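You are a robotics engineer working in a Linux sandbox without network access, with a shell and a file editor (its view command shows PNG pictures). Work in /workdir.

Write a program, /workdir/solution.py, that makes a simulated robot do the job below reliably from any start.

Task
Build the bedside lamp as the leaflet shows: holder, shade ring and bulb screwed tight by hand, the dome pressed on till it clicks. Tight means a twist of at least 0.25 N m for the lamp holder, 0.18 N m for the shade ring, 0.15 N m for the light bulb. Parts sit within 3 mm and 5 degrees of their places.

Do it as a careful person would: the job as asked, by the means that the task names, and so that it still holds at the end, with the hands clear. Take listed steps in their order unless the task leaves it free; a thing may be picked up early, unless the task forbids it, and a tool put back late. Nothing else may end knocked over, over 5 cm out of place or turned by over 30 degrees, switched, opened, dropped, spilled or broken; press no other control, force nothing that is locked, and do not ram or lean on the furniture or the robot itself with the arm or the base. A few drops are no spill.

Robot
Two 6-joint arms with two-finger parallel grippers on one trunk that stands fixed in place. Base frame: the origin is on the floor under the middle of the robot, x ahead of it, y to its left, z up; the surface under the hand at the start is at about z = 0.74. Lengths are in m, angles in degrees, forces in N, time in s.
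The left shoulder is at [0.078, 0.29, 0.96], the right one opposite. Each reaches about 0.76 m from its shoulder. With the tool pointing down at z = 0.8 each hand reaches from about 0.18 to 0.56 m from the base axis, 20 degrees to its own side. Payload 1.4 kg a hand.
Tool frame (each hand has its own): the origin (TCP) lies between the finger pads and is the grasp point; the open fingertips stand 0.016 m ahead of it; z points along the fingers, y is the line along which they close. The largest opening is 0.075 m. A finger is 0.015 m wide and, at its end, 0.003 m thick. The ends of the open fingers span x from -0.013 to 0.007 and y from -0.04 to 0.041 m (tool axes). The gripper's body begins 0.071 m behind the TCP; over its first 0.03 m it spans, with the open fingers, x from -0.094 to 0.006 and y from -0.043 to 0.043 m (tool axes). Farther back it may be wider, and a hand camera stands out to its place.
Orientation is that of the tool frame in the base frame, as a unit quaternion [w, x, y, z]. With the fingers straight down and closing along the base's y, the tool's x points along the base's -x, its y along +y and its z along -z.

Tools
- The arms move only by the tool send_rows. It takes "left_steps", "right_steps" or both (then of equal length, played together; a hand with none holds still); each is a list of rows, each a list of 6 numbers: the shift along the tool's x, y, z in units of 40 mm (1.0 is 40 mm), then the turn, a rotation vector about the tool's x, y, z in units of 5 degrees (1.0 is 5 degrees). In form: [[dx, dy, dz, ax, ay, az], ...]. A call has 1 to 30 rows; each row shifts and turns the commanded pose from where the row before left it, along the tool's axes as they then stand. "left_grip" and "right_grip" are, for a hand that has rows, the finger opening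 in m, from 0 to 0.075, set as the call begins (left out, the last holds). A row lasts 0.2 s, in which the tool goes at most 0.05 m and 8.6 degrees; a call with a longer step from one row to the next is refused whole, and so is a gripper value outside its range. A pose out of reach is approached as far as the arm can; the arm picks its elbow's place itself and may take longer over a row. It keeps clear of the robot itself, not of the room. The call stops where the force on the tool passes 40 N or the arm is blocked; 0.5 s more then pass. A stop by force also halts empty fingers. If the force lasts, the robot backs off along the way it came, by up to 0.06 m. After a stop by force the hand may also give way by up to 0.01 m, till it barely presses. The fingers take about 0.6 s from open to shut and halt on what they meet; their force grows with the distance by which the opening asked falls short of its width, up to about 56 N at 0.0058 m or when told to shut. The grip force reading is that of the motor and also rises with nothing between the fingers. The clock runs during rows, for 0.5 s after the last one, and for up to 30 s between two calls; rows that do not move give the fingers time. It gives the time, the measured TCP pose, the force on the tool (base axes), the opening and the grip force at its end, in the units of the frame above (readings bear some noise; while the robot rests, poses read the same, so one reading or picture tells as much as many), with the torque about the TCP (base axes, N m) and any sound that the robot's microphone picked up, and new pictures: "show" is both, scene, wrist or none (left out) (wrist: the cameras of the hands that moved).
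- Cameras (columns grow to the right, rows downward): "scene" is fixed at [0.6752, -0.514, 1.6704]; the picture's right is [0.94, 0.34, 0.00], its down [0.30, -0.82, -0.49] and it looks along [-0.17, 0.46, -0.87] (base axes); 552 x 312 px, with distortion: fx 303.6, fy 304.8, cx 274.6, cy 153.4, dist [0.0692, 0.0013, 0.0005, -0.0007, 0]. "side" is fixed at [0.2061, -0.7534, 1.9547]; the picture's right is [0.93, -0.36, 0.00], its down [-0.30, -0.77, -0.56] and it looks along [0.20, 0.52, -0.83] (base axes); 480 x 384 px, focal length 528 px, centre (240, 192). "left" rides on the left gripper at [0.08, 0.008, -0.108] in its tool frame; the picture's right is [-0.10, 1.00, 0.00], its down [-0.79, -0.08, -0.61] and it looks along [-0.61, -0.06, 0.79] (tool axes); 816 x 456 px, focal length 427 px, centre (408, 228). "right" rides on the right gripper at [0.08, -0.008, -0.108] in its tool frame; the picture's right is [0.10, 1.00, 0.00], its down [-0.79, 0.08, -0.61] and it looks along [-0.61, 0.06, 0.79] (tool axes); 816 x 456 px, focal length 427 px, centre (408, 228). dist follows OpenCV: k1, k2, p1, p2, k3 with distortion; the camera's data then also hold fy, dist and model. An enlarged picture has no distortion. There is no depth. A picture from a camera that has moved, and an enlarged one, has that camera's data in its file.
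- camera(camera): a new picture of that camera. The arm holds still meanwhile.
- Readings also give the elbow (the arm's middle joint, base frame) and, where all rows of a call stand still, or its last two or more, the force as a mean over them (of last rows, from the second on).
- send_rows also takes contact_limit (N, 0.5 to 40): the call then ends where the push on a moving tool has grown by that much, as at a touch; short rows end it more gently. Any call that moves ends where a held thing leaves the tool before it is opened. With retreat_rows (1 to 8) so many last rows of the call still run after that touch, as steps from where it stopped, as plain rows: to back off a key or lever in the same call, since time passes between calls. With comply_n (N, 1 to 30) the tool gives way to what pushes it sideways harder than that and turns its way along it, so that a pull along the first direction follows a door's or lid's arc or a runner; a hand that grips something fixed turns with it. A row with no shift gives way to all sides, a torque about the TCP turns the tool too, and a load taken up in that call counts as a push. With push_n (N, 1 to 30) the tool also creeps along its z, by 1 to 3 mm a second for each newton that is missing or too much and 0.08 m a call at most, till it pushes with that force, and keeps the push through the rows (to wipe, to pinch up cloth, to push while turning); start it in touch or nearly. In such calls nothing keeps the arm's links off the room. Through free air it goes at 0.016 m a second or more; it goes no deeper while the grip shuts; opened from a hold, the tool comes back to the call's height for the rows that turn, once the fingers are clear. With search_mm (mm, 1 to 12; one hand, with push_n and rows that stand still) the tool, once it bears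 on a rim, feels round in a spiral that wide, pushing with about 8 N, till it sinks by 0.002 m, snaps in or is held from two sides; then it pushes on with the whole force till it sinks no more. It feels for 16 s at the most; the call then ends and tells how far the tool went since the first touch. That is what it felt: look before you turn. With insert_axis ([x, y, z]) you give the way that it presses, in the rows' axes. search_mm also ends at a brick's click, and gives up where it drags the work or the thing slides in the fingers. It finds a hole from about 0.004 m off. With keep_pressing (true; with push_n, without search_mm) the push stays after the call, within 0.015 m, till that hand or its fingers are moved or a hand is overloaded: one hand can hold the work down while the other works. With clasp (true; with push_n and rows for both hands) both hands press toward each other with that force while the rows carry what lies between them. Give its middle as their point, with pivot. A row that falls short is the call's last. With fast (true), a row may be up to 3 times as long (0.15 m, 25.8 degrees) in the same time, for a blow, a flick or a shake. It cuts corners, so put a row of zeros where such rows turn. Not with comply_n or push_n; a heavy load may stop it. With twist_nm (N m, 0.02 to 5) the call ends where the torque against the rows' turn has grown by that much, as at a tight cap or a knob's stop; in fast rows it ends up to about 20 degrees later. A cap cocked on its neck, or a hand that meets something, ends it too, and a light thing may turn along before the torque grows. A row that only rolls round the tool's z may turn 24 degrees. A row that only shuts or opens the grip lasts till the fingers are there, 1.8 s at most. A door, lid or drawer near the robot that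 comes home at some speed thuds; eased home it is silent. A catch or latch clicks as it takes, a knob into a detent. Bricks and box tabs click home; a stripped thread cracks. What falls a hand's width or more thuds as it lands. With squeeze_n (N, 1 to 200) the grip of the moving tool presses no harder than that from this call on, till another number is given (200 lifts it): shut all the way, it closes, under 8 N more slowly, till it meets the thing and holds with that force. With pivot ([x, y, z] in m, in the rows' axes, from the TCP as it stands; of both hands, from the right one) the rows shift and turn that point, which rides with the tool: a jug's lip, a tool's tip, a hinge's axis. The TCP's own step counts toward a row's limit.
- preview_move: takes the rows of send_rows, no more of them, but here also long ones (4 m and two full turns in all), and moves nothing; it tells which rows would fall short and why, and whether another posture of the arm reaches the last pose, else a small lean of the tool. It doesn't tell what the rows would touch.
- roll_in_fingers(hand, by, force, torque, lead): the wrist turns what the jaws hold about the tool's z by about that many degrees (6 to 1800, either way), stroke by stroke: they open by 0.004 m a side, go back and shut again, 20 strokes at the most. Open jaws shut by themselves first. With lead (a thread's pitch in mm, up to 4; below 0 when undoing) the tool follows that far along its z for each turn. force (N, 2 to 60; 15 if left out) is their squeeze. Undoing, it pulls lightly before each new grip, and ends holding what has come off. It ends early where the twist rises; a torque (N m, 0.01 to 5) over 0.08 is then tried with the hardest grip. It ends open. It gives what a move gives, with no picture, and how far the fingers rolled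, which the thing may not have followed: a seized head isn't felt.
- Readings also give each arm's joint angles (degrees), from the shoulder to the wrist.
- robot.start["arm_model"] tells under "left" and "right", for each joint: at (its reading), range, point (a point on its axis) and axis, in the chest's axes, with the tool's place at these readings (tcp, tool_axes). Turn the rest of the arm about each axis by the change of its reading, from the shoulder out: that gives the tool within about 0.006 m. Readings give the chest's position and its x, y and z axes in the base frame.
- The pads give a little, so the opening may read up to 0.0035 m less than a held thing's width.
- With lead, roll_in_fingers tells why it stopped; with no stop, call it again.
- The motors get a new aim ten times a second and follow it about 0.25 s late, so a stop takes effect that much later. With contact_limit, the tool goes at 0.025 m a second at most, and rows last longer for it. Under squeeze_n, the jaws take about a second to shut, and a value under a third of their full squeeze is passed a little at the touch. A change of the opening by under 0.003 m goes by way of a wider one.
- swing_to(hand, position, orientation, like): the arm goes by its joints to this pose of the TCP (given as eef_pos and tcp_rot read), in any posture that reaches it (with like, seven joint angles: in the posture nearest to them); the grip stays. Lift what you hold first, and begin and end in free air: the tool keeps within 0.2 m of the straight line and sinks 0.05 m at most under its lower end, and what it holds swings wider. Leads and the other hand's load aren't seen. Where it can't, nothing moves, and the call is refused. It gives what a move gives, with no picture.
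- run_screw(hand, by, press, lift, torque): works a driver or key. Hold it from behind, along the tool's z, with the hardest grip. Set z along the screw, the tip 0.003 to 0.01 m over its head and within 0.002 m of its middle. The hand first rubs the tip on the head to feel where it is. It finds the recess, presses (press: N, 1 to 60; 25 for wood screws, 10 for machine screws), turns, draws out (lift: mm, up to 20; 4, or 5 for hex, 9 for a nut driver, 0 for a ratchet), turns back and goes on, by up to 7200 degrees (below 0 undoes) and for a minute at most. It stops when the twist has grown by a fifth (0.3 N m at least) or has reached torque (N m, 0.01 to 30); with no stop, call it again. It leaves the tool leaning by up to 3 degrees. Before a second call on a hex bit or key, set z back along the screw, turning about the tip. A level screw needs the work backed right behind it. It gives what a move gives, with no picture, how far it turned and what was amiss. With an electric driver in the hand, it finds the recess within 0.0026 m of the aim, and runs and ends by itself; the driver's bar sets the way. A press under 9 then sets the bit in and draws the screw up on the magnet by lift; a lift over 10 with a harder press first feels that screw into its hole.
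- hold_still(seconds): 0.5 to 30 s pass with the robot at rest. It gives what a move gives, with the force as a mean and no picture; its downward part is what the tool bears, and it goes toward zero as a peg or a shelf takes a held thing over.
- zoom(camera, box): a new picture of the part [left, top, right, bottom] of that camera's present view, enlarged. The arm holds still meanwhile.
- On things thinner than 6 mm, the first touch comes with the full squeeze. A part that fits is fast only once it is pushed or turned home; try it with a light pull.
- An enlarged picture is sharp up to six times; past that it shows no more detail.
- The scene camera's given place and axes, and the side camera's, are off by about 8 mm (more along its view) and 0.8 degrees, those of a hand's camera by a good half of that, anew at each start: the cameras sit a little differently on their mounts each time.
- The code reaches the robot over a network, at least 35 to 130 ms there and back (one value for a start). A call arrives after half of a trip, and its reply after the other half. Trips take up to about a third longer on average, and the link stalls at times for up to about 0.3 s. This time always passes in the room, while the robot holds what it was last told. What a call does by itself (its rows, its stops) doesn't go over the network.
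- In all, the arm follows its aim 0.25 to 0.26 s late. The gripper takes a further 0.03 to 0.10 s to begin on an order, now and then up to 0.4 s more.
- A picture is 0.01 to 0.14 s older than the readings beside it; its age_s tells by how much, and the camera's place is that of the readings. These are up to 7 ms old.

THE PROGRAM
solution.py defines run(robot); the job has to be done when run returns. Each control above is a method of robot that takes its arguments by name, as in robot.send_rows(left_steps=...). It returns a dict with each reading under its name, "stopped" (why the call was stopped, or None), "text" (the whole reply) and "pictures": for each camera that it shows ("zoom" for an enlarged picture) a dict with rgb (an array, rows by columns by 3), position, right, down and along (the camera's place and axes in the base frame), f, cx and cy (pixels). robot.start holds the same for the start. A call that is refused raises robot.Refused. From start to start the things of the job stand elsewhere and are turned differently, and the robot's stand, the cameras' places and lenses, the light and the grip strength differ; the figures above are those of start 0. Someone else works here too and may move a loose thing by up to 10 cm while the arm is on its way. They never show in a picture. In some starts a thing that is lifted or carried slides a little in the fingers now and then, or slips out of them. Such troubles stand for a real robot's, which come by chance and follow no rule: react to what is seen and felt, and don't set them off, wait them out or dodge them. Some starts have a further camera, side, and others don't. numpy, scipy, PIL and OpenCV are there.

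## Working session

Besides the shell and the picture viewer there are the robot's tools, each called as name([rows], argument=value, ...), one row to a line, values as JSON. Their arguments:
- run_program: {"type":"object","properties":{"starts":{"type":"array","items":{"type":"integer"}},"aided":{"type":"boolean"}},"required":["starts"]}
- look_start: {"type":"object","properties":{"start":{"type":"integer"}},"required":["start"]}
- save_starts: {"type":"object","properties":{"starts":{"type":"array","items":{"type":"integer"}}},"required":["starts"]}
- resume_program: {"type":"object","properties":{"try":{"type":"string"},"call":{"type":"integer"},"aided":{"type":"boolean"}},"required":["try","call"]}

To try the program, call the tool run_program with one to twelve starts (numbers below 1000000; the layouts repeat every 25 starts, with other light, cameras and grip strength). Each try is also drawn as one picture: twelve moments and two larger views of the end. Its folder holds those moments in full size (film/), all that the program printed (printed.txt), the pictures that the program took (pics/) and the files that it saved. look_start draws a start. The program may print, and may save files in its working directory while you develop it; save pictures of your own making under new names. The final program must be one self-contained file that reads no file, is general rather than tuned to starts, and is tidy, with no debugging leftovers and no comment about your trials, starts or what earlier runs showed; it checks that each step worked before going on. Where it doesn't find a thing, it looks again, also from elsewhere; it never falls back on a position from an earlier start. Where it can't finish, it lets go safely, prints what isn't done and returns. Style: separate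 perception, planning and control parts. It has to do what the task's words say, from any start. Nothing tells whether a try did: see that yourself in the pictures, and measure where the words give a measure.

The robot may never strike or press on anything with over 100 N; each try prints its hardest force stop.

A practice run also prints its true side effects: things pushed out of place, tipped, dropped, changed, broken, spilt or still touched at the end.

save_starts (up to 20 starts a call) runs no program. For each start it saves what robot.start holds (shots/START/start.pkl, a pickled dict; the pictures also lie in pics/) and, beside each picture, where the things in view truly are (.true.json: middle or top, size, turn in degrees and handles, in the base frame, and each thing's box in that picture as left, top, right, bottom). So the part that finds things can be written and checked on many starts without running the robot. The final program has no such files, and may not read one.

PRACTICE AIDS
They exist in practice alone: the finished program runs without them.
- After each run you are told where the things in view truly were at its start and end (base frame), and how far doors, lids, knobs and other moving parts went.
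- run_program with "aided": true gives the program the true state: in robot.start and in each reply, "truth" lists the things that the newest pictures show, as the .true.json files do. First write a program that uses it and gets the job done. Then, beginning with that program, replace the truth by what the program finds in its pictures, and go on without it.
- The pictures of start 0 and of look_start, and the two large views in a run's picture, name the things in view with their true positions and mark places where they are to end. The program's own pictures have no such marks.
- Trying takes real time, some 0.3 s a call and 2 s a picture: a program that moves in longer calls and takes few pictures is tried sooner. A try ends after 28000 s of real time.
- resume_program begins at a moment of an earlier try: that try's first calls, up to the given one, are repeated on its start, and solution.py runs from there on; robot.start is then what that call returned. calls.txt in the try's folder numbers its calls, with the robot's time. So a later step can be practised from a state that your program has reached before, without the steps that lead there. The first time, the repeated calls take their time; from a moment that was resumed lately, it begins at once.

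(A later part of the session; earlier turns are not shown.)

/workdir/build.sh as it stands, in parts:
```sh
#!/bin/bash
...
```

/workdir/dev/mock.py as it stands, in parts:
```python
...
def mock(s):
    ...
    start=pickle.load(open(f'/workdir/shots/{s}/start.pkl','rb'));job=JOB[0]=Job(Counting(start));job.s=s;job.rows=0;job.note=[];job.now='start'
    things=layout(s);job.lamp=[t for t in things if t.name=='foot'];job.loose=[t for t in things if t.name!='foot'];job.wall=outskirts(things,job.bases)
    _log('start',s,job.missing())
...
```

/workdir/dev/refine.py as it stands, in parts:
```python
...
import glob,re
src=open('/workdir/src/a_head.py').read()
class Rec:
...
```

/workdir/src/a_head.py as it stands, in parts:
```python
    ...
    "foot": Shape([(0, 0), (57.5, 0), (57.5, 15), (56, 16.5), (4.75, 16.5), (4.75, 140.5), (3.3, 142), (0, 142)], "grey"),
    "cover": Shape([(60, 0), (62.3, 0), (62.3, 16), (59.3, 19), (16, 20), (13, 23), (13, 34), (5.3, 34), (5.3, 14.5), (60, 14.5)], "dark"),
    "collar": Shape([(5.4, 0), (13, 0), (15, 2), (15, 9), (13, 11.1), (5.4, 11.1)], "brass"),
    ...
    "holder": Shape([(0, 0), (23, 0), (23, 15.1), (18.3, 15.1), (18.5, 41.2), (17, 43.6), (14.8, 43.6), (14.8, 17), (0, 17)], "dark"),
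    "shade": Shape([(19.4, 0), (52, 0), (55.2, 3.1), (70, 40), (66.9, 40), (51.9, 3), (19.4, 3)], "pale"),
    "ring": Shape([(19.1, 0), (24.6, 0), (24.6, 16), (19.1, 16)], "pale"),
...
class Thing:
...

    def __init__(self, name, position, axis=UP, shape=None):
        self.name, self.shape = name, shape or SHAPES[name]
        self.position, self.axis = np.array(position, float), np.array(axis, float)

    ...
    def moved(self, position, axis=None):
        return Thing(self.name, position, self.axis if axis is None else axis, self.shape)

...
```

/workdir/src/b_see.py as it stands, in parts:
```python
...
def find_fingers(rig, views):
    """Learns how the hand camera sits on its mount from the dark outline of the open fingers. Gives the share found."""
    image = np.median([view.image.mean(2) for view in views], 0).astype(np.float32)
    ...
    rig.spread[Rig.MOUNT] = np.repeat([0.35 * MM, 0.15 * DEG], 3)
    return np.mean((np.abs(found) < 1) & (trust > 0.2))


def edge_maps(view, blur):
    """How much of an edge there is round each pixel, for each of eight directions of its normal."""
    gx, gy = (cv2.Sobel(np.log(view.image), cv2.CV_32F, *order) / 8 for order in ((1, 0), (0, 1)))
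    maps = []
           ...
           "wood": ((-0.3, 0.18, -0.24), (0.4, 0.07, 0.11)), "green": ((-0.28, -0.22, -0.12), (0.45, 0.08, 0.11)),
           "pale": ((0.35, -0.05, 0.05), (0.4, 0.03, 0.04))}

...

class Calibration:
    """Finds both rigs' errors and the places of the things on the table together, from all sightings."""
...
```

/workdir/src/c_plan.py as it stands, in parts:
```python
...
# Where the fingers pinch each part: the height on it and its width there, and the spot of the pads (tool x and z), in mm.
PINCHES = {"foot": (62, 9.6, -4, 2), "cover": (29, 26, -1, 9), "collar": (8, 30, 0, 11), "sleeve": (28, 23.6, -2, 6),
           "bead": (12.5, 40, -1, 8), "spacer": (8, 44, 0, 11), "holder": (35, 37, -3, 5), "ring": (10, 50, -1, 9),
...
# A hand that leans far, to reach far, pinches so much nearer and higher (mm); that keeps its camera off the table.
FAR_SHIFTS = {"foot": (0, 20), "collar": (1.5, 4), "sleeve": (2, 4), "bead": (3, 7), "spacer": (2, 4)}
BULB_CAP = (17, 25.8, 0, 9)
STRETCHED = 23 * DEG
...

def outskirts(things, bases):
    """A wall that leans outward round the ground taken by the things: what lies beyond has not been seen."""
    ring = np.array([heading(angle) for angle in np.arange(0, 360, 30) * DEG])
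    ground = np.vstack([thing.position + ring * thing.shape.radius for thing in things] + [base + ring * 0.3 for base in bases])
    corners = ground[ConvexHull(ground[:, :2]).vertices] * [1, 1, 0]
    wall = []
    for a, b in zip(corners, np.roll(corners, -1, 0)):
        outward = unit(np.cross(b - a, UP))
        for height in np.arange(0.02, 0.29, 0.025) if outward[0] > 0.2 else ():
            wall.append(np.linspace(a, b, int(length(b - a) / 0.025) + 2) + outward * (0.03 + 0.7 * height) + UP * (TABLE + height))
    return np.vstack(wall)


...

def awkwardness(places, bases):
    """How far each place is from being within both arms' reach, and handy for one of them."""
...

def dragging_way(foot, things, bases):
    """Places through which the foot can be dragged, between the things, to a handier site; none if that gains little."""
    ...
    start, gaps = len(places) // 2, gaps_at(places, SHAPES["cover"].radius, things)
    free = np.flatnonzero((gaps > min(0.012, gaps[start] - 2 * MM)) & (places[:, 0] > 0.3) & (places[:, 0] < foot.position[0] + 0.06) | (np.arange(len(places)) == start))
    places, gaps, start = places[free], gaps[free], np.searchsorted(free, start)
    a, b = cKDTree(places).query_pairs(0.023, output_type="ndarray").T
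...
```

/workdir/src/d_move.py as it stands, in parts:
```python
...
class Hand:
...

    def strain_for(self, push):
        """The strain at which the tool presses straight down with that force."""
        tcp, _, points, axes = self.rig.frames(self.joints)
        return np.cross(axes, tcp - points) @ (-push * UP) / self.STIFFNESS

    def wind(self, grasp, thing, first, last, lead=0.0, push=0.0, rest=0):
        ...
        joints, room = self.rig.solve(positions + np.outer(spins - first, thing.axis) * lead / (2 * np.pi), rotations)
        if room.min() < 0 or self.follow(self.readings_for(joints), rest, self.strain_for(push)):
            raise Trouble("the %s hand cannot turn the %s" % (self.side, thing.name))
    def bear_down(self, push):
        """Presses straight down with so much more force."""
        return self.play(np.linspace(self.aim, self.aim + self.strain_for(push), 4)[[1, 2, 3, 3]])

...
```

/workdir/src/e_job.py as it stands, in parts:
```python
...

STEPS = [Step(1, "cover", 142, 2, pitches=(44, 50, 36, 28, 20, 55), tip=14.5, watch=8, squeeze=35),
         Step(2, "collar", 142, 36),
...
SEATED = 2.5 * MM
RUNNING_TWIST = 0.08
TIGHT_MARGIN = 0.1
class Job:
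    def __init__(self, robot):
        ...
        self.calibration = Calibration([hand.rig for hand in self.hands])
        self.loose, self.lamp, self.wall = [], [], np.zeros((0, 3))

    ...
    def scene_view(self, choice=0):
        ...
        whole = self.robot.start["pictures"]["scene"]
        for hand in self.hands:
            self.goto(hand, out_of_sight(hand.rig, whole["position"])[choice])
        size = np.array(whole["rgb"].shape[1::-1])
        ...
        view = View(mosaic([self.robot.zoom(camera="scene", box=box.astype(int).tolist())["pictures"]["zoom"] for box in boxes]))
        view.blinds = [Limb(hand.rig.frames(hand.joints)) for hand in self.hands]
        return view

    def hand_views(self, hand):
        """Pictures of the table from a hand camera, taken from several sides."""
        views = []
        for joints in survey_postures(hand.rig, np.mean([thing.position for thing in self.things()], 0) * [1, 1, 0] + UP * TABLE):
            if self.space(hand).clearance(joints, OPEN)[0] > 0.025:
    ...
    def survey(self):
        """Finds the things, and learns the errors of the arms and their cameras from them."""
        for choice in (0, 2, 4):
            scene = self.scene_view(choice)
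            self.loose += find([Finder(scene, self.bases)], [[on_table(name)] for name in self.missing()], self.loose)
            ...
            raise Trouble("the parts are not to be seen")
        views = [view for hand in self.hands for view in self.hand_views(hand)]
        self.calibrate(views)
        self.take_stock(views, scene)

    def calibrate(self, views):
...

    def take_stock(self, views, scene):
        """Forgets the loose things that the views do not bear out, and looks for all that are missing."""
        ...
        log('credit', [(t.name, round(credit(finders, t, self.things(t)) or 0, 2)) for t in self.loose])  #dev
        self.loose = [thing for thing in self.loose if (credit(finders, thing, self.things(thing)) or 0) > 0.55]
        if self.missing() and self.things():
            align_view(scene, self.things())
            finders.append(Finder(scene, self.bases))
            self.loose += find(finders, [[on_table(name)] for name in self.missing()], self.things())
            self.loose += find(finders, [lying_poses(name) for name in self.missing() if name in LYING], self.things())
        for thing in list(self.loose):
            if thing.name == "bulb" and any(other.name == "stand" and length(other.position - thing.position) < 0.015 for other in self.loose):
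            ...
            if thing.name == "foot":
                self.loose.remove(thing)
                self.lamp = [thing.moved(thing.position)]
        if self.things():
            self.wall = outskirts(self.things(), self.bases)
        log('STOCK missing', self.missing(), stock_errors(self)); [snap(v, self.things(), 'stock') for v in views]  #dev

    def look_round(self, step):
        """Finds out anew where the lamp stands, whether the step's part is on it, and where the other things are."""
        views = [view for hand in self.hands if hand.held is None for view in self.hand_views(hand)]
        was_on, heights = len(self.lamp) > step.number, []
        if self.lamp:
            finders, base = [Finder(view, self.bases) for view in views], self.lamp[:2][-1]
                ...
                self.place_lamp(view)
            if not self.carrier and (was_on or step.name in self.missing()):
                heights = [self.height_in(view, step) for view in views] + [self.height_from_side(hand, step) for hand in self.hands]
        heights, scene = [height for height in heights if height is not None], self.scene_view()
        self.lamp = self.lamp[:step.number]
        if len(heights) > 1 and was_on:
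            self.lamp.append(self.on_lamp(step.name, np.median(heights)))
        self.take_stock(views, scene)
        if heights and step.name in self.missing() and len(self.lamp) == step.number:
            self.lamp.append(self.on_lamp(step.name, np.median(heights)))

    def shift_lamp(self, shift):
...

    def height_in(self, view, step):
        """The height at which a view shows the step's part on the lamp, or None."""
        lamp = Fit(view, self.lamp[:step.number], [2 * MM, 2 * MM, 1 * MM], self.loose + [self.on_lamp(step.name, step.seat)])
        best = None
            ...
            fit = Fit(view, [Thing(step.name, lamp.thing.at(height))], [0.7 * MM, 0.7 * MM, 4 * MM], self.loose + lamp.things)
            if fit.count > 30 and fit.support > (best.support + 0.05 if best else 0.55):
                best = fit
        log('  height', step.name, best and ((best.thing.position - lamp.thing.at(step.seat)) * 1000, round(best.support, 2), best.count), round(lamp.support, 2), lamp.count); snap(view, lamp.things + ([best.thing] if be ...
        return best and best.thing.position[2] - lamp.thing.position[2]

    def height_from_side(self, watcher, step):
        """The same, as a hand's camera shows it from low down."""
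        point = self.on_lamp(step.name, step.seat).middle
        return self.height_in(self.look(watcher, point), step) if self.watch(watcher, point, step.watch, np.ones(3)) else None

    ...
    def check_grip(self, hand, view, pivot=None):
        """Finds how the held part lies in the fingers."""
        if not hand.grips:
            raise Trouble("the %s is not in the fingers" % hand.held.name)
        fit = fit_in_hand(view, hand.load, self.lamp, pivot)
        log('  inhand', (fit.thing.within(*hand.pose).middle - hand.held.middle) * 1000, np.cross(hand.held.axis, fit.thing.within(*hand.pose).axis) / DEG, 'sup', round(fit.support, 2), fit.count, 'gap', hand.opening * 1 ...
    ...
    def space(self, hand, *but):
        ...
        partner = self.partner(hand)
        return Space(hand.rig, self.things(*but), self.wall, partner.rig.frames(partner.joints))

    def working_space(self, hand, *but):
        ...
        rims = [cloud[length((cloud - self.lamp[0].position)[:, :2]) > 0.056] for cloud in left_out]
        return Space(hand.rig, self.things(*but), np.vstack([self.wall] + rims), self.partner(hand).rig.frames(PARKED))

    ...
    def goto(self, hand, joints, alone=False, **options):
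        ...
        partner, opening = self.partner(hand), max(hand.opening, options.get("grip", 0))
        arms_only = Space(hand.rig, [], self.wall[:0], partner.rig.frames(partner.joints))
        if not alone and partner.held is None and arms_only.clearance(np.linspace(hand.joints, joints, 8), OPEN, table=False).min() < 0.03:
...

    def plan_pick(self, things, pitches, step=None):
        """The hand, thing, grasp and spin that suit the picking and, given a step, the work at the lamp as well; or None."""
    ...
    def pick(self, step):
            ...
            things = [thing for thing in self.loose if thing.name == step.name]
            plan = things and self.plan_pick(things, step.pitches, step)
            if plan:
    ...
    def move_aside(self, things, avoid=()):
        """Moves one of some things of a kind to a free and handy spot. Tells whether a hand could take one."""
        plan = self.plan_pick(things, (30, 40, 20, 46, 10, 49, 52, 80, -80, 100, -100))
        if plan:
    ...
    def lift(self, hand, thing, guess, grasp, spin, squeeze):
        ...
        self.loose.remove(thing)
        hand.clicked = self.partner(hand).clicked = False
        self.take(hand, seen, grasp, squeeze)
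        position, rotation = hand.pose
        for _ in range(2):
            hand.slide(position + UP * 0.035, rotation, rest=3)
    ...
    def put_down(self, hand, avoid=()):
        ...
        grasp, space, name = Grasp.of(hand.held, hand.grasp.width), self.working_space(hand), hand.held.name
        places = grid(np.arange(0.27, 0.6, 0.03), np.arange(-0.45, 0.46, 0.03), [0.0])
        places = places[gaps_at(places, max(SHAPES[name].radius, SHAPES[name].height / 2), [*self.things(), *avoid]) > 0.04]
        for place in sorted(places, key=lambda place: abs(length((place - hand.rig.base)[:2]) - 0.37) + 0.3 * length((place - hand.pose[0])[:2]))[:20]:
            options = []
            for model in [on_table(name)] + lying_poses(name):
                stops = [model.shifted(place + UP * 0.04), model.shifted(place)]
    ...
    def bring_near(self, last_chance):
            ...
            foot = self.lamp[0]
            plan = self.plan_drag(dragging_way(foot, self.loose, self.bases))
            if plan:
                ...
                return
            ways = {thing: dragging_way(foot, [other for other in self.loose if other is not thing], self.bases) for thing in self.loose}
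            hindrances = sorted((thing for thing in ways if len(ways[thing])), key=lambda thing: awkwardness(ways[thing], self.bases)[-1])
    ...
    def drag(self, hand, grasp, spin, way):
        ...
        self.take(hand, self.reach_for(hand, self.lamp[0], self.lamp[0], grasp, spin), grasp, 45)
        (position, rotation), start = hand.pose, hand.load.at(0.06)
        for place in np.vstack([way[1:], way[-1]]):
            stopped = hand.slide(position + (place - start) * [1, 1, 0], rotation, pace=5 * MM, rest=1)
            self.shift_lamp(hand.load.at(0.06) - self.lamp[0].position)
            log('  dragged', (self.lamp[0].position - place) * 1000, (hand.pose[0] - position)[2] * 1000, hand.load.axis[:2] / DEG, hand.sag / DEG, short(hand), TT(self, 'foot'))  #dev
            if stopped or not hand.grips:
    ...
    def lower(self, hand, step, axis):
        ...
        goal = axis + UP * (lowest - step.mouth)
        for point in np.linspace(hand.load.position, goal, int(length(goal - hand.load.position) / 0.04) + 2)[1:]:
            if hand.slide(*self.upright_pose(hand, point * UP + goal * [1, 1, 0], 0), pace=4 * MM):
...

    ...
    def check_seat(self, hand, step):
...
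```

```bash
cd /workdir; cat dev/prof2.py | head -20; cat > /tmp/t.py <<'E'
exec(open('/workdir/dev/load.py').read())
np.set_printoptions(precision=3)
def load(f):
    v,th=undump(f,None);v.image=cv2.GaussianBlur(v.rgb.astype(np.float32),(0,0),0.7)+12;return v,th
import collections
D=collections.defaultdict(list);S=collections.defaultdict(list)
bases=np.array([[0.06,0.3,0.9],[0.06,-0.3,0.9]])
for d in sorted(glob.glob('/workdir/runs/04[01]_start*')):
    row=[]
    for f in sorted(glob.glob(d+'/v0[01]*_stock.pkl'))[:12:2]+glob.glob(d+'/v001_scene.pkl'):
        v,th=load(f);F=Finder(v,bases)
        for t in th:
            if t.name in('shade','dome','ring','bulb') and F.sees(t,[o for o in th if o is not t]):
                known=[o for o in th if o is not t]
                spots=t.cloud[v.shows(t.cloud,known)];px=F.read(v.image,spots);D[t.name].append(F.tints(px))
                if t.name=='shade': row.append((round(float(F.likeness(px,'pale').mean()),2),round(float(Fit(v,[t],[2.5*MM,2.5*MM,MM],known).support),2)))
    print(d[-8:],row,np.median(np.vstack(D['shade'][-len(row):]),0))
for k,v in D.items():
    a=np.vstack(v);print(k,np.percentile(a,[10,50,90],axis=0).T)
E
OMP_NUM_THREADS=1 python /tmp/t.py
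```

```text
exec(open('/workdir/dev/load.py').read())
import sys,glob
def load(f):
    v,things=undump(f,None);v.image=cv2.GaussianBlur(v.rgb.astype(np.float32),(0,0),0.7)+12;return v,things
def refine(name,fn,p,files,tilt=3*DEG):
    p=np.array(p,float);p0=p.copy();obs=[]
    for f in files:
        v,things=load(f)
        for t in things:
            if t.name==name: obs.append([v,t,[o for o in things if o is not t],t.middle.copy(),f])
    for reach in (8,6,4,3,3,2,2,2):
        S=Shape(fn(*p),SHAPES[name].colour);A=S.section;B=np.roll(A,-1,0);dP=[(np.array(fn(*(p+0.01*e)))/1000-A)/0.01 for e in np.eye(len(p))]
        n=len(p)+6*len(obs);Js=[];offs=[];ws=[]
        for i,o in enumerate(obs):
            v,t,others=o[:3];t.shape=S
            X,N=v.outline(t,others)
            if len(X)<5: continue
            off,g=v.seek(X,N,reach);a=v.leverage(X,N)
            l=(X-t.position)@t.axes;rz=np.c_[np.hypot(l[:,0],l[:,1]),l[:,2]];er=l[:,:2]/np.maximum(rz[:,:1],1e-9)
            tt=np.clip(((rz[:,None]-A)*(B-A)).sum(2)/np.maximum(((B-A)**2).sum(1),1e-12),0,1)
0_start0 [(0.44, 0.7), (0.59, 0.78), (0.64, 0.74), (0.8, 0.71)] [ 0.305 -0.049  0.02 ]
0_start1 [(0.78, 0.72), (0.83, 0.73), (0.74, 0.8)] [ 0.423 -0.055  0.03 ]
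0_start2 [(0.73, 0.77), (0.74, 0.75)] [ 0.403 -0.054  0.03 ]
0_start3 [(0.7, 0.73)] [ 0.334 -0.055  0.029]
_start10 [(0.59, 0.69), (0.66, 0.71), (0.46, 0.66)] [ 0.267 -0.044  0.015]
_start11 [(0.52, 0.71), (0.7, 0.55)] [ 0.302 -0.044  0.019]
_start13 [(0.54, 0.72), (0.7, 0.74)] [ 0.375 -0.037  0.012]
_start17 [(0.55, 0.72)] [ 0.253 -0.044  0.017]
_start18 [(0.39, 0.67), (0.45, 0.66)] [-0.104 -0.025 -0.007]
_start19 [(0.63, 0.78), (0.58, 0.75), (0.59, 0.72)] [ 0.289 -0.048  0.02 ]
_start24 [(0.61, 0.72), (0.69, 0.74)] [ 0.386 -0.055  0.029]
1_start4 [(0.57, 0.68), (0.67, 0.57)] [ 0.329 -0.051  0.027]
1_start5 [(0.59, 0.68), (0.68, 0.7), (0.59, 0.76)] [ 0.353 -0.046  0.017]
1_start6 [(0.74, 0.76), (0.77, 0.82), (0.9, 0.57)] [ 0.42  -0.057  0.033]
1_start8 [(0.62, 0.72), (0.67, 0.68), (0.87, 0.54)] [ 0.406 -0.056  0.033]
1_start9 [(0.6, 0.78), (0.64, 0.67)] [ 0.342 -0.056  0.028]
dome [[ 0.029  0.664  0.849]
 [-0.081 -0.07  -0.017]
 [-0.005  0.066  0.083]]
shade [[-0.454  0.355  0.576]
 [-0.065 -0.051 -0.007]
 [-0.027  0.024  0.045]]
ring [[-0.234  0.232  0.74 ]
 [-0.088 -0.076 -0.05 ]
 [ 0.054  0.088  0.105]]
bulb [[-0.085  0.485  0.809]
 [-0.082 -0.064 -0.019]
 [ 0.006  0.056  0.081]]
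```

```bash
cd /workdir; cat dev/ed.py; cp -r src dev/src_old2; cat > /tmp/e.py <<'E'
exec(open('/workdir/dev/ed.py').read())
# geometry
sub('a_head.py','(5.3, 34), (5.3, 14.5), (60, 14.5)], "dark")','(5.3, 34), (5.3, 17), (60, 17)], "dark")')
sub('a_head.py','(19.4, 3)], "pale")','(19.4, 3)], "cream")')
sub('a_head.py','''    def __init__(self, name, position, axis=UP, shape=None):
        self.name, self.shape = name, shape or SHAPES[name]
''','''    def __init__(self, name, position, axis=UP):
        self.name, self.shape = name, SHAPES[name]
''')
sub('a_head.py','self.axis if axis is None else axis, self.shape)','self.axis if axis is None else axis)')
sub('b_see.py','''           "pale": ((0.35, -0.05, 0.05), (0.4, 0.03, 0.04))}''','''           "pale": ((0.35, -0.05, 0.05), (0.4, 0.03, 0.04)), "cream": ((0.3, -0.05, 0.025), (0.45, 0.03, 0.04))}''')
sub('b_see.py',''' from the dark outline of the open fingers. Gives the share found."""''',''' from the dark outline of the open fingers."""''')
sub('b_see.py','''    return np.mean((np.abs(found) < 1) & (trust > 0.2))


def edge_maps''','''

def edge_maps''')
# planning
sub('c_plan.py','"foot": (62, 9.6, -4, 2)','"foot": (69, 9.6, -4, 2)')
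sub('c_plan.py','"foot": (0, 20)','"foot": (0, 13)')
sub('c_plan.py','BULB_CAP = (17, 25.8, 0, 9)','BULB_CAP = (13.5, 27, 0, 11)')
sub('c_plan.py','''def outskirts(things, bases):
    """A wall that leans outward round the ground taken by the things: what lies beyond has not been seen."""
    ring = np.array([heading(angle) for angle in np.arange(0, 360, 30) * DEG])
    ground = np.vstack([thing.position + ring * thing.shape.radius for thing in things] + [base + ring * 0.3 for base in bases])
    corners = ground[ConvexHull(ground[:, :2]).vertices] * [1, 1, 0]
    wall = []
    for a, b in zip(corners, np.roll(corners, -1, 0)):
        outward = unit(np.cross(b - a, UP))
        for height in np.arange(0.02, 0.29, 0.025) if outward[0] > 0.2 else ():
            wall.append(np.linspace(a, b, int(length(b - a) / 0.025) + 2) + outward * (0.03 + 0.7 * height) + UP * (TABLE + height))
    return np.vstack(wall)
''','''class Ground:
    """The stretch of table between the places where things have stood.

    Beyond it the table may end, or something else may stand: on the far side a wall that leans outward is assumed.
    """

    RING = np.array([heading(angle) for angle in np.arange(0, 360, 30) * DEG])

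    def __init__(self):
        self.corners = self.wall = np.zeros((0, 3))

    @staticmethod
    def hull(points):
        return points[ConvexHull(points[:, :2]).vertices] * [1, 1, 0]

    @property
    def middle(self):
        return (self.corners.min(0) + self.corners.max(0)) / 2 + UP * TABLE

    def extend(self, things, bases):
        self.corners = self.hull(np.vstack([self.corners] + [thing.middle + self.RING * thing.shape.radius for thing in things]))
        rim, wall = self.hull(np.vstack([self.corners] + [base + self.RING * 0.3 for base in bases])), []
        for a, b in zip(rim, np.roll(rim, -1, 0)):
            outward = unit(np.cross(b - a, UP))
            for height in np.arange(0.02, 0.29, 0.025) if outward[0] > 0.2 else ():
                wall.append(np.linspace(a, b, int(length(b - a) / 0.025) + 2) + outward * (0.03 + 0.7 * height) + UP * (TABLE + height))
        self.wall = np.vstack(wall)

    def depth(self, places):
        """How far inside each place lies."""
        borders = ConvexHull(self.corners[:, :2]).equations
        return -(places[:, :2] @ borders[:, :2].T + borders[:, 2]).max(1)
''')
sub('c_plan.py','def dragging_way(foot, things, bases):','def dragging_way(foot, things, ground, bases):')
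sub('c_plan.py','''    free = np.flatnonzero((gaps > min(0.012, gaps[start] - 2 * MM)) & (places[:, 0] > 0.3) & (places[:, 0] < foot.position[0] + 0.06) | (np.arange(len(places)) == start))
''','''    free = (gaps > min(0.012, gaps[start] - 2 * MM)) & (ground.depth(places) > 0.05) & (places[:, 0] > 0.3) & (places[:, 0] < foot.position[0] + 0.06)
    free = np.union1d(np.flatnonzero(free), start)
''')
# control
sub('d_move.py','''    def strain_for(self, push):
        """The strain at which the tool presses straight down with that force."""
        tcp, _, points, axes = self.rig.frames(self.joints)
        return np.cross(axes, tcp - points) @ (-push * UP) / self.STIFFNESS''','''    def strain_for(self, force):
        """The strain at which the tool exerts a force."""
        tcp, _, points, axes = self.rig.frames(self.joints)
        return np.cross(axes, tcp - points) @ force / self.STIFFNESS''')
sub('d_move.py','rest, self.strain_for(push))','rest, self.strain_for(-push * UP))')
sub('d_move.py','self.aim + self.strain_for(push), 4)','self.aim + self.strain_for(-push * UP), 4)')
# job
sub('e_job.py','tip=14.5, watch=8','tip=18, lead_in=3.5, watch=8')
sub('e_job.py','self.loose, self.lamp, self.wall = [], [], np.zeros((0, 3))','self.loose, self.lamp, self.ground, self.scene_pose = [], [], Ground(), None')
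sub('e_job.py','''        view.blinds = [Limb(hand.rig.frames(hand.joints)) for hand in self.hands]
        return view
''','''        view.position, view.axes = self.scene_pose or (view.position, view.axes)
        view.blinds = [Limb(hand.rig.frames(hand.joints)) for hand in self.hands]
        return view
''')
sub('e_job.py','''    def hand_views(self, hand):
        """Pictures of the table from a hand camera, taken from several sides."""
        views = []
        for joints in survey_postures(hand.rig, np.mean([thing.position for thing in self.things()], 0) * [1, 1, 0] + UP * TABLE):''','''    def hand_views(self, hand, middle):
        """Pictures of the table round a point, taken by a hand's camera from several sides."""
        views = []
        for joints in survey_postures(hand.rig, middle * [1, 1, 0] + UP * TABLE):''')
sub('e_job.py','''        views = [view for hand in self.hands for view in self.hand_views(hand)]
        self.calibrate(views)
        self.take_stock(views, scene)
''','''        middle = np.mean([thing.position for thing in self.loose], 0)
        views = [view for hand in self.hands for view in self.hand_views(hand, middle)]
        self.calibrate(views)
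        align_view(scene, self.loose)
        self.scene_pose = scene.position, scene.axes
        self.take_stock(views + [scene])
''')
sub('e_job.py','''    def take_stock(self, views, scene):''','''    def take_stock(self, views):''')
sub('e_job.py','''or 0) > 0.55]
        if self.missing() and self.things():
            align_view(scene, self.things())
            finders.append(Finder(scene, self.bases))
            self.loose += find(finders, [[on_table(name)] for name in self.missing()], self.things())
            self.loose += find(finders, [lying_poses(name) for name in self.missing() if name in LYING], self.things())
''','''or 0) > 0.48]
        self.loose += find(finders, [[on_table(name)] for name in self.missing()], self.things())
        self.loose += find(finders, [lying_poses(name) for name in self.missing() if name in LYING], self.things())
''')
sub('e_job.py','self.wall = outskirts(self.things(), self.bases)','self.ground.extend(self.things(), self.bases)')
sub('e_job.py','''    def look_round(self, step):
        """Finds out anew where the lamp stands, whether the step's part is on it, and where the other things are."""
        views = [view for hand in self.hands if hand.held is None for view in self.hand_views(hand)]
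        was_on, heights = len(self.lamp) > step.number, []
''','''    def look_round(self, step, middle):
        """Finds out anew where the lamp stands, whether the step's part is on it, and where the other things are."""
        views = [view for hand in self.hands if hand.held is None for view in self.hand_views(hand, middle)]
        sightings = []
''')
sub('e_job.py','''            if not self.carrier and (was_on or step.name in self.missing()):
                heights = [self.height_in(view, step) for view in views] + [self.height_from_side(hand, step) for hand in self.hands]
        heights, scene = [height for height in heights if height is not None], self.scene_view()
        self.lamp = self.lamp[:step.number]
        if len(heights) > 1 and was_on:
            self.lamp.append(self.on_lamp(step.name, np.median(heights)))
        self.take_stock(views, scene)
        if heights and step.name in self.missing() and len(self.lamp) == step.number:
            self.lamp.append(self.on_lamp(step.name, np.median(heights)))
''','''            if not self.carrier and (len(self.lamp) > step.number or step.name in self.missing()):
                sightings = [self.sight(view, step) for view in views] + [self.sight_from_side(hand, step) for hand in self.hands]
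        views.append(self.scene_view())
        height = agreed_height(sightings)
        self.lamp = self.lamp[:step.number] + ([] if height is None else [self.on_lamp(step.name, height)])
        self.take_stock(views)
''')
sub('e_job.py','''    def height_in(self, view, step):
        """The height at which a view shows the step's part on the lamp, or None."""
''','''    def sight(self, view, step):
        """The height at which the step's part on the lamp suits a view best, and the support for that; None if the view cannot tell."""
''')
sub('e_job.py','''            if fit.count > 30 and fit.support > (best.support + 0.05 if best else 0.55):''','''            if fit.count > 30 and (best is None or fit.support > best.support + 0.05):''')
sub('e_job.py','''        return best and best.thing.position[2] - lamp.thing.position[2]

    def height_from_side(self, watcher, step):''','''        return best and (best.thing.position[2] - lamp.thing.position[2], best.support)

    def sight_from_side(self, watcher, step):''')
sub('e_job.py','return self.height_in(self.look(watcher, point), step)','return self.sight(self.look(watcher, point), step)')
sub('e_job.py','''        height = self.height_in(view, step)
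        if height is None or abs(height - step.seat) > 0.7 * SEATED:
            height = self.height_from_side(self.partner(hand), step) or height
''','''        height = agreed_height([self.sight(view, step)])
        if height is None or abs(height - step.seat) > 0.7 * SEATED:
            height = agreed_height([self.sight_from_side(self.partner(hand), step)]) or height
''')
sub('b_see.py','''class Calibration:''','''def agreed_height(sightings):
    """The height on which most of the sightings (height, support) that can tell agree, or None."""
    sightings = [sighting for sighting in sightings if sighting]
    heights = np.array([height for height, support in sightings if support > 0.55])
    agreeing = max((heights[np.abs(heights - height) < 1.5 * MM] for height in heights), key=len, default=[])
    return np.median(agreeing) if len(agreeing) > len(sightings) / 2 else None


class Calibration:''')
sub('e_job.py','self.things(*but), self.wall, partner','self.things(*but), self.ground.wall, partner')
sub('e_job.py','np.vstack([self.wall] + rims)','np.vstack([self.ground.wall] + rims)')
sub('e_job.py','Space(hand.rig, [], self.wall[:0],','Space(hand.rig, [], np.zeros((0, 3)),')
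sub('e_job.py','''        if not hand.grips:
            raise Trouble("the fingers missed the %s" % thing.name)''','''        if not hand.grips:
            self.release(hand)
            raise Trouble("the fingers missed the %s" % thing.name)''')
sub('e_job.py','''        self.loose.remove(thing)
        hand.clicked = self.partner(hand).clicked = False
        self.take(hand, seen, grasp, squeeze)
''','''        hand.clicked = self.partner(hand).clicked = False
        self.take(hand, seen, grasp, squeeze)
        self.loose.remove(thing)
''')
sub('e_job.py','''        places = places[gaps_at(places, max(SHAPES[name].radius, SHAPES[name].height / 2), [*self.things(), *avoid]) > 0.04]
''','''        radius = max(SHAPES[name].radius, SHAPES[name].height / 2)
        places = places[(gaps_at(places, radius, [*self.things(), *avoid]) > 0.04) & (self.ground.depth(places) > min(radius + 0.015, 0.06))]
''')
sub('e_job.py','dragging_way(foot, self.loose, self.bases))','dragging_way(foot, self.loose, self.ground, self.bases))')
sub('e_job.py','if other is not thing], self.bases) for thing','if other is not thing], self.ground, self.bases) for thing')
sub('e_job.py','''        (position, rotation), start = hand.pose, hand.load.at(0.06)
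        for place in np.vstack([way[1:], way[-1]]):
            stopped = hand.slide(position + (place - start) * [1, 1, 0], rotation, pace=5 * MM, rest=1)
''','''        (position, rotation), start = hand.pose, hand.load.at(0.06)
        pulls = np.vstack([np.zeros(3), DRAG_PULL * unit(np.gradient(way, axis=0)[1:]) + DRAG_LIFT * UP])
        for place, change in zip(way[1:], np.diff(pulls, axis=0)):
            stopped = hand.slide(position + (place - start) * [1, 1, 0], rotation, pace=5 * MM, rest=1, strain=hand.sag + hand.strain_for(change))
''')
sub('e_job.py','''RUNNING_TWIST = 0.08''','''DRAG_PULL, DRAG_LIFT = 4.0, 3.5
RUNNING_TWIST = 0.08''')
sub('e_job.py','''        for point in np.linspace(hand.load.position, goal, int(length(goal - hand.load.position) / 0.04) + 2)[1:]:
            if hand.slide(*self.upright_pose(hand, point * UP + goal * [1, 1, 0], 0), pace=4 * MM):
                raise Trouble("the %s sticks" % step.name)
            log('  down', (hand.load.position - point) * 1000, short(hand), TT(self, step.name))  #dev
''','''        for point in np.linspace(hand.load.position, goal, int(length(goal - hand.load.position) / 0.03) + 2)[1:]:
            stopped = hand.slide(*self.upright_pose(hand, point * UP + goal * [1, 1, 0], 0), pace=4 * MM)
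            log('  down', (hand.load.position - point) * 1000, short(hand), TT(self, step.name))  #dev
            if stopped or (hand.load.position[2] > point[2] + 12 * MM and not step.twist):
                hand.relax()
                hand.slide(*self.upright_pose(hand, axis + UP * 5 * MM, 0), pace=4 * MM)
                self.lamp.pop()
                raise Trouble("the %s sticks" % step.name)
''')
sub('e_job.py','''            for attempt in range(5):
                try:
                    if not self.things():
                        self.survey()
                    elif attempt:
                        self.free_hands(step, keep=attempt % 2)
                        self.look_round(step)
''','''            for attempt in range(5):
                try:
                    if not self.scene_pose:
                        self.survey()
                    elif attempt:
                        self.free_hands(step, keep=attempt % 2)
                        self.look_round(step, self.ground.middle + LOOK_SHIFTS[attempt - 1])
''')
sub('e_job.py','''DRAG_PULL,''','''LOOK_SHIFTS = np.array([(0, 0, 0), (-0.06, -0.15, 0), (-0.06, 0.15, 0), (0.08, 0, 0)])
DRAG_PULL,''')
sub('e_job.py','''        """Finds the things, and learns the errors of the arms and their cameras from them."""
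''','''        """Finds the things, and learns the errors of the arms and their cameras from them."""
        self.loose = []
''')
E
python /tmp/e.py; sed -i 's/job.wall=outskirts(things,job.bases)/job.ground.extend(things,job.bases);job.scene_pose=1/; s/^Job.height_in=.*/Job.sight=lambda s,view,step:(step.seat,1)/' dev/mock.py; ./build.sh; (OMP_NUM_THREADS=1 python dev/mock.py 11 13 0 1 2 3 4 5 6 7 8 9 10 > /tmp/m1.txt 2>&1 &) ; OMP_NUM_THREADS=1 timeout 570 python dev/mock.py 12 14 15 16 17 18 19 20 21 22 23 24 > /tmp/m2.txt 2>&1; cat /tmp/m1.txt /tmp/m2.txt | cut -c1-330
```

```text
def sub(f,a,b,n=1):
    f='/workdir/src/'+f if '/' not in f else f
    s=open(f).read();assert s.count(a)>=1,('missing',a);assert n==0 or s.count(a)==n,('count',s.count(a),a);open(f,'w').write(s.replace(a,b))
start 11 []
    DRAG left [706.  -9. 740.] [596. -39. 740.] 8
Step 3 (sleeve): there is no room to put the holder down.
    TROUBLE sleeve there is no room to put the holder down ['build:665', 'perform:59', 'perform:613', 'bring_near:386', '<genexpr>:386', 'move_aside:323', 'put_down:370']
    cov: L50 w33/10 col: L46 w33/10 sle: R30 | R [63.5 59.5] cpu 25 rows 738
start 13 []
    DRAG right [571. -48. 740.] [481. -88. 740.] 9
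    DRAG right [480.7 -86.7 740. ] [470.7 -26.7 740. ] 6
    cov: L44 w28/10 col: L30 w33/10 sle: L30 w33/10 bea: L30 w33/10 col: L40 w33/10 spa: L30 w33/10 hol: R30 w33/9 r138 r150 r66 sha: R29 w39/10 rin: R30 w39/9 r120 r150 r66 bul: R30 w33/10 r96 r132 r66 dom: R40 w24/10 | R [52.3 49.3] cpu 40 rows 3379
start 0 []
    DRAG left [622. 121. 740.] [432. -39. 740.] 17
    cov: L44 w28/10 col: L30 w33/10 sle: L30 w33/10 bea: L30 w33/10 col: L30 w33/10 spa: L30 w33/10 hol: L30 w33/10 l126 r174 r66 sha: R29 w39/10 rin: R40 w33/8 r144 r174 r66 bul: R30 w33/9 r126 r150 r66 dom: R40 w28/10 | R [50.3 45.3] cpu 49 rows 3370
start 1 []
    DRAG right [592. -75. 740.] [542. -35. 740.] 6
    DRAG right [541.5 -33.5 740. ] [421.5 -33.5 740. ] 11
    cov: R44 w28/10 col: L40 w33/10 sle: R30 L30 w28/10 bea: R30 w33/10 col: L30 w33/10 spa: L30 w33/10 hol: R30 w28/8 r162 r174 r66 sha: R29 w39/10 rin: R30 w39/8 r150 r174 r66 bul: R30 w33/9 r126 r150 r66 dom: R40 w24/10 | R [49.1 44.9] cpu 50 rows 3744
start 2 []
    DRAG right [594. -22. 740.] [414. -22. 740.] 11
    cov: R44 w28/10 col: L30 w33/10 sle: L30 w33/10 bea: L30 w33/10 col: L30 w33/10 spa: L30 w33/10 hol: R30 w28/8 r156 r174 r66 sha: R29 w39/10 rin: L30 w39/8 l138 r174 r66 bul: R30 w33/9 r120 r156 r66 dom: R40 w24/10 | R [47.7 45. ] cpu 49 rows 3444
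start 3 []
    DRAG right [ 528. -125.  740.] [458. -95. 740.] 6
    DRAG right [457.7 -93.8 740. ] [427.7 -63.8 740. ] 4
    cov: L44 w28/10 col: L30 w33/10 sle: R30 w28/10 bea: L30 w33/10 col: R30 w33/10 spa: L30 w33/10 hol: R30 w33/8 r168 r180 r66 sha: R29 w39/10 rin: R30 w39/7 r156 r216 r66 bul: L40 w39/9 l102 r156 r66 dom: R40 w28/10 | R [51.6 43.7] cpu 49 rows 3773
start 4 []
    DRAG right [674. -45. 740.] [554.  45. 740.] 11
    DRAG left [553.2  46.6 740. ] [433.2  56.6 740. ] 9
    cov: L44 w28/10 col: L30 w33/10 sle: L30 w33/10 bea: L30 w33/10 col: L30 w33/10 spa: R30 w33/10 hol: R30 w28/10 r114 l180 l66 sha: R29 w39/10 rin: R30 w33/9 r96 l180 l66 bul: R40 w33/10 r102 l156 l66 dom: R40 w24/10 | R [44.6 51.5] cpu 50 rows 3633
start 5 []
    DRAG right [459. -64. 740.] [429. -64. 740.] 3
    cov: L44 w28/10 col: L30 w33/10 sle: L30 w33/10 bea: R40 w33/10 col: L46 w33/10 spa: L30 w33/10 hol: R30 w33/8 r168 r180 r66 sha: R29 w24/10 rin: R30 w39/8 r156 r216 r66 bul: R30 w39/9 r132 r156 r66 dom: R40 w24/10 | R [51.7 43.8] cpu 45 rows 3372
start 6 []
    DRAG left [600.  12. 740.] [520. 142. 740.] 12
    DRAG left [520.7 143.2 740. ] [430.7  63.2 740. ] 9
    cov: L44 w28/10 col: L30 w33/10 sle: L30 w33/10 bea: R30 w33/10 col: L30 w33/10 spa: R30 w33/10 hol: R30 w28/10 r108 l180 l66 sha: R29 w39/10 rin: R30 w39/10 r96 l180 l66 bul: L40 w39/8 l132 l156 l66 dom: R40 w28/10 | R [44.  51.8] cpu 39 rows 3644
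start 7 []
    DRAG left [590.   2. 740.] [500. -78. 740.] 9
    DRAG right [499.1 -79.4 740. ] [409.1 -19.4 740. ] 9
    cov: L44 w28/10 col: L30 w33/10 sle: L30 w28/9 bea: L30 w33/10 col: L30 w33/10 spa: R30 w33/10 hol: R30 w28/8 r156 r174 r66 sha: R29 w39/10 rin: R30 w33/8 r144 r174 r66 bul: L30 w33/10 l114 r156 r66 dom: R40 w24/10 | R [47.2 44.8] cpu 63 rows 3615
start 8 []
    DRAG right [ 640. -125.  740.] [430. -35. 740.] 17
    cov: L44 w28/10 col: R30 w33/10 sle: R30 w33/10 bea: L30 w33/10 col: L40 w33/10 spa: L30 w33/10 hol: R30 w28/7 r162 r174 r66 sha: R29 w39/10 rin: R30 w39/8 r144 r174 r66 bul: R30 w33/9 r126 r150 r66 dom: R40 w24/10 | R [49.8 45.5] cpu 56 rows 3454
start 9 []
    DRAG right [ 570. -153.  740.] [ 480. -173.  740.] 6
    cov: L44 w28/10 col: R30 w33/10 sle: L46 w33/10 bea: R40 w33/10 col: R30 w33/10 spa: R30 w33/10 hol: R30 w28/7 r162 r180 r66 sha: R29 w45/10 rin: R30 w45/9 r150 r216 r66 bul: R30 w33/9 r126 r162 r66 dom: R40 w28/10 | R [63.2 43.9] cpu 52 rows 3522
start 10 []
start 12 []
    DRAG right [ 501. -183.  740.] [ 441. -123.  740.] 7
    DRAG right [ 440.8 -121.8  740. ] [430.8 -61.8 740. ] 6
    cov: R44 w28/10 col: L30 w33/10 sle: L30 w33/10 bea: R30 w33/10 col: R30 w33/10 spa: L30 w33/10 hol: L30 w28/10 l108 r180 r66 sha: R29 w39/10 rin: R30 w39/8 r150 r216 r66 bul: R30 w39/9 r132 r156 r66 dom: R40 w24/10 | R [51.7 44.1] cpu 46 rows 3594
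start 14 []
    DRAG right [457. -85. 740.] [407.  15. 740.] 9
    cov: L44 w28/10 col: L30 w33/10 sle: L30 w33/10 bea: R30 w33/10 col: L30 w33/10 spa: L30 w33/10 hol: L30 w33/9 l156 l174 l66 sha: R29 w39/10 rin: R30 w33/8 r138 l216 l66 bul: R30 w33/9 r114 l156 l66 dom: R40 w24/10 | R [44.8 46.9] cpu 51 rows 3565
start 15 []
    DRAG left [533. 191. 740.] [423. 111. 740.] 9
    cov: L44 w28/10 col: L30 w33/10 sle: L30 w33/10 bea: L30 w33/10 col: R30 w33/10 spa: R30 w33/10 hol: L30 w33/8 l180 l192 l66 sha: R29 w39/10 rin: R40 w33/9 r90 l192 l66 bul: L30 w39/7 l144 l168 l66 dom: R40 w24/10 | R [40.9 54.7] cpu 40 rows 3458
start 16 []
    DRAG left [658.  70. 740.] [458. 100. 740.] 13
    DRAG left [457.7  98.8 740. ] [407.7 108.8 740. ] 6
    cov: L44 w28/10 col: L30 w33/10 sle: R30 w33/10 bea: L30 w33/10 col: R30 w33/10 spa: L30 w33/10 hol: L30 w33/8 l180 l198 l66 sha: R29 w39/10 rin: R40 w33/9 r102 l198 l66 bul: R40 w33/10 r84 l174 l66 dom: R40 w24/10 | R [39.7 53.6] cpu 51 rows 3704
start 17 []
    DRAG left [472.  25. 740.] [442.  45. 740.] 3
    cov: R44 w28/10 col: L30 w33/10 sle: L30 w33/10 bea: R46 w33/10 col: L30 w33/10 spa: R30 w33/10 hol: R30 w28/9 r114 l168 l66 sha: R29 w39/10 rin: R30 w39/10 r96 l168 l66 bul: R40 w33/10 r102 l150 l66 dom: R50 w28/10 | R [46.  51.6] cpu 41 rows 3539
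start 18 []
    DRAG left [459. 172. 740.] [399.  92. 740.] 7
    cov: L44 w28/10 col: L30 w33/10 sle: L30 w33/10 bea: L52 w33/10 col: R30 w33/9 spa: L30 w33/10 hol: R30 w28/9 r114 l198 l66 sha: R29 w39/10 rin: R30 w33/9 r96 l204 l66 bul: R40 w33/10 r102 l174 l66 dom: R40 w24/10 | R [39.8 51.7] cpu 43 rows 3303
start 19 []
    DRAG right [576. -92. 740.] [ 496. -112.  740.] 7
    DRAG right [ 495.7 -110.7  740. ] [ 475.7 -110.7  740. ] 3
    cov: R44 w33/10 col: R30 w33/10 sle: R30 w33/10 bea: R30 w33/10 col: L40 w33/10 spa: L40 w33/10 hol: R30 w28/8 r156 r174 r66 sha: R29 w39/10 rin: R30 w45/9 r144 r174 r66 bul: R30 w33/9 r120 r150 r66 dom: R40 w24/10 | R [58.3 45.7] cpu 49 rows 3449
start 20 []
    DRAG left [ 321. -145.  740.] [ 361. -115.  740.] 4
    cov: R44 w28/10 col: L30 w33/9 sle: L30 w28/9 bea: R30 w33/10 col: R30 w33/10 spa: R30 w33/10 hol: L40 w33/10 l126 r192 r66 sha: R29 w39/10 rin: R30 w33/7 r180 r204 r66 bul: R30 w33/7 r150 r186 r66 dom: R40 w24/10 | R [51.3 35.5] cpu 43 rows 3348
start 21 []
    DRAG right [ 623. -113.  740.] [ 443. -183.  740.] 13
    DRAG right [ 442.9 -181.9  740. ] [412.9 -81.9 740. ] 8
    cov: R44 w28/10 col: L30 w33/10 sle: L30 w33/10 bea: L30 w33/10 col: L30 w33/10 spa: L30 w33/10 hol: R30 w28/7 r174 r192 r66 sha: R29 w39/10 rin: R30 w33/4 r162 r216 r66 bul: R30 w39/8 r138 r168 r66 dom: R40 w28/10 | R [51.9 41.5] cpu 42 rows 3430
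start 22 []
    DRAG right [500. -80. 740.] [430. -60. 740.] 5
    cov: L44 w28/10 col: L30 w33/10 sle: L30 w33/10 bea: L30 w33/10 col: L46 w33/10 spa: R30 w33/10 hol: R30 w28/7 r168 r180 r66 sha: R29 w39/10 rin: L30 w39/10 l96 r180 r66 bul: R30 w39/9 r132 r156 r66 dom: R40 w28/10 | R [51.5 44.1] cpu 51 rows 3425
start 23 []
    DRAG left [472.  13. 740.] [432.  53. 740.] 5
    cov: L44 w28/10 col: L30 w33/10 sle: L30 w33/10 bea: L30 w33/10 col: L30 w33/10 spa: R30 w33/10 hol: R30 w28/9 r120 l174 l66 sha: R29 w39/10 rin: R30 w39/10 r102 l180 l66 bul: R40 w33/10 r102 l156 l66 dom: R40 w28/10 | R [44.7 51.2] cpu 55 rows 3474
start 24 []
    DRAG right [ 422. -104.  740.] [432. -54. 740.] 4
```

```bash
cd /workdir; cat > /tmp/e.py <<'E'
exec(open('/workdir/dev/ed.py').read())
sub('e_job.py','''        places = grid(np.arange(0.27, 0.6, 0.03), np.arange(-0.45, 0.46, 0.03), [0.0])
        radius = max(SHAPES[name].radius, SHAPES[name].height / 2)
        places = places[(gaps_at(places, radius, [*self.things(), *avoid]) > 0.04) & (self.ground.depth(places) > min(radius + 0.015, 0.06))]
        for place in sorted(places, key=lambda place: abs(length((place - hand.rig.base)[:2]) - 0.37) + 0.3 * length((place - hand.pose[0])[:2]))[:20]:
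''','''        for place in free_places(SHAPES[name], [*self.things(), *avoid], self.ground, hand.rig.base)[:30]:
''')
sub('c_plan.py','''def awkwardness(places, bases):''','''def free_places(shape, things, ground, base):
    """Places where an arm may set a part down, those first that are roomy and handy."""
    places, radius = grid(np.arange(0.27, 0.72, 0.025), np.arange(-0.55, 0.56, 0.025), [0.0]), max(shape.radius, shape.height / 2)
    gaps, reach = gaps_at(places, radius, things), length((places - base)[:, :2])
    free = (gaps > 0.015) & (ground.depth(places) > min(radius + 0.015, 0.06)) & (reach < 0.63)
    return places[free][np.argsort((np.abs(reach - 0.37) + 6 * np.maximum(0.045 - gaps, 0))[free])]


def awkwardness(places, bases):''')
sub('e_job.py','''    def plan_pick(self, things, pitches, step=None):''','''    def plan_pick(self, hands, things, pitches, step=None):''')
sub('e_job.py','''        for hand in self.hands:
            there = self.working_space(hand, *self.lamp)''','''        for hand in hands:
            there = self.working_space(hand, *self.lamp)''')
sub('e_job.py','self.plan_pick(things, step.pitches, step)','self.plan_pick(self.hands, things, step.pitches, step)')
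sub('e_job.py','''        plan = self.plan_pick(things, (30,''','''        hands = [hand for hand in self.hands if len(free_places(things[0].shape, [*self.things(), *avoid], self.ground, hand.rig.base)) > 1]
        plan = self.plan_pick(hands, things, (30,''')
E
python /tmp/e.py; tail -3 /tmp/m1.txt | cut -c1-300; OMP_NUM_THREADS=1 timeout 570 python dev/mock.py 11 & OMP_NUM_THREADS=1 timeout 570 python dev/mock.py 24 1 > /tmp/m2.txt; wait; cat /tmp/m2.txt
```

```text
    cov: L44 w28/10 col: R30 w33/10 sle: L46 w33/10 bea: R40 w33/10 col: R30 w33/10 spa: R30 w33/10 hol: R30 w28/7 r162 r180 r66 sha: R29 w45/10 rin: R30 w45/9 r150 r216 r66 bul: R30 w33/9 r126 r162 r66 dom: R40 w28/10 | R [63.2 43.9] cpu 52 rows 3522
start 10 []
    DRAG right [ 516. -117.  740.] [436. -57. 740.] 7
start 11 []
    DRAG left [706.  -9. 740.] [596. -39. 740.] 8
    DRAG right [595.2 -40.7 740. ] [455.2 -80.7 740. ] 14
    cov: L50 w33/10 col: L46 w33/10 sle: R30 L30 w33/10 bea: L30 w33/10 col: L30 w33/10 spa: R30 w33/10 hol: R30 w28/8 r162 r174 r66 sha: R41 w39/10 rin: R20 w45/9 r138 r216 r66 bul: R30 w33/8 r126 r150 r66 dom: R40 w24/10 | R [54.8 45.2] cpu 54 rows 3648
start 24 []
    DRAG right [ 422. -104.  740.] [432. -54. 740.] 4
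    cov: L44 w28/10 col: L30 w33/10 sle: R30 w28/10 bea: L30 w33/10 col: R40 w33/10 spa: L30 w33/10 hol: R30 w28/7 r162 r180 r66 sha: R29 w39/10 rin: R30 w39/8 r150 r180 r66 bul: none R80 R58 w28/8 r138 r156 r66 dom: R40 w24/10 | R [51.2 44.6] cpu 53 rows 3579
start 1 []
    DRAG right [592. -75. 740.] [542. -35. 740.] 6
    DRAG right [541.5 -33.5 740. ] [421.5 -33.5 740. ] 11
    cov: R44 w28/10 col: L40 w33/10 sle: R30 L30 w28/10 bea: R30 w33/10 col: L30 w33/10 spa: L30 w33/10 hol: R30 w28/8 r162 r174 r66 sha: R29 w39/10 rin: R30 w39/8 r150 r174 r66 bul: R30 w33/9 r126 r150 r66 dom: R40 w24/10 | R [49.1 44.9] cpu 49 rows 3743
```

```bash
cd /workdir; cat > /tmp/e.py <<'E'
exec(open('/workdir/dev/ed.py').read())
sub('e_job.py','''self.ground, self.bases) for thing in self.loose}''','''self.ground, self.bases)
                    for thing in self.loose if thing.name in PINCHES}''')
E
python /tmp/e.py; ./build.sh; df -h /workdir | tail -1; cat > /tmp/t.py <<'E'
exec(open('/workdir/dev/prof2.py').read())
# offline check of take_stock with the scene view and of the sightings
job=undump('/workdir/runs/041_start9/job1.pkl',None)
job.ground=Ground();job.lamp=job.lamp[:2]
for f in sorted(glob.glob('/workdir/runs/041_start9/v0*collar_seat.pkl'))[:14]:
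    v,th=load(f);print(job.sight(v,STEPS[1]))
print(agreed_height([None,(0.03,0.8),(0.031,0.7),(0.05,0.4)]),agreed_height([None]),agreed_height([]),agreed_height([(0.03,0.3)]))
E
cd /tmp; sed -i 's/^job=/def snap(*a): pass\njob=/' /tmp/t.py; OMP_NUM_THREADS=1 python /tmp/t.py 2>&1 | grep -v height
```

```text
/dev/vda        252G  9.9G   72G  13% /
None
(np.float64(0.03603298362493057), np.float64(0.6875))
None
(np.float64(0.035918019825958214), np.float64(0.5272727272727272))
None
(np.float64(0.035794835885998855), np.float64(0.4878048780487805))
(np.float64(0.03578287708328376), np.float64(0.5616438356164384))
(np.float64(0.03024513453387323), np.float64(0.47560975609756095))
(np.float64(0.03147378898272202), np.float64(0.5180722891566265))
(np.float64(0.03629672541245432), np.float64(0.4791666666666667))
(np.float64(0.030984118179199438), np.float64(0.5425531914893617))
(np.float64(0.030868608720527435), np.float64(0.5230769230769231))
(np.float64(0.024816853787761883), np.float64(0.6529411764705882))
(np.float64(0.03600863013878386), np.float64(0.2947976878612717))
0.0305 None None None
```

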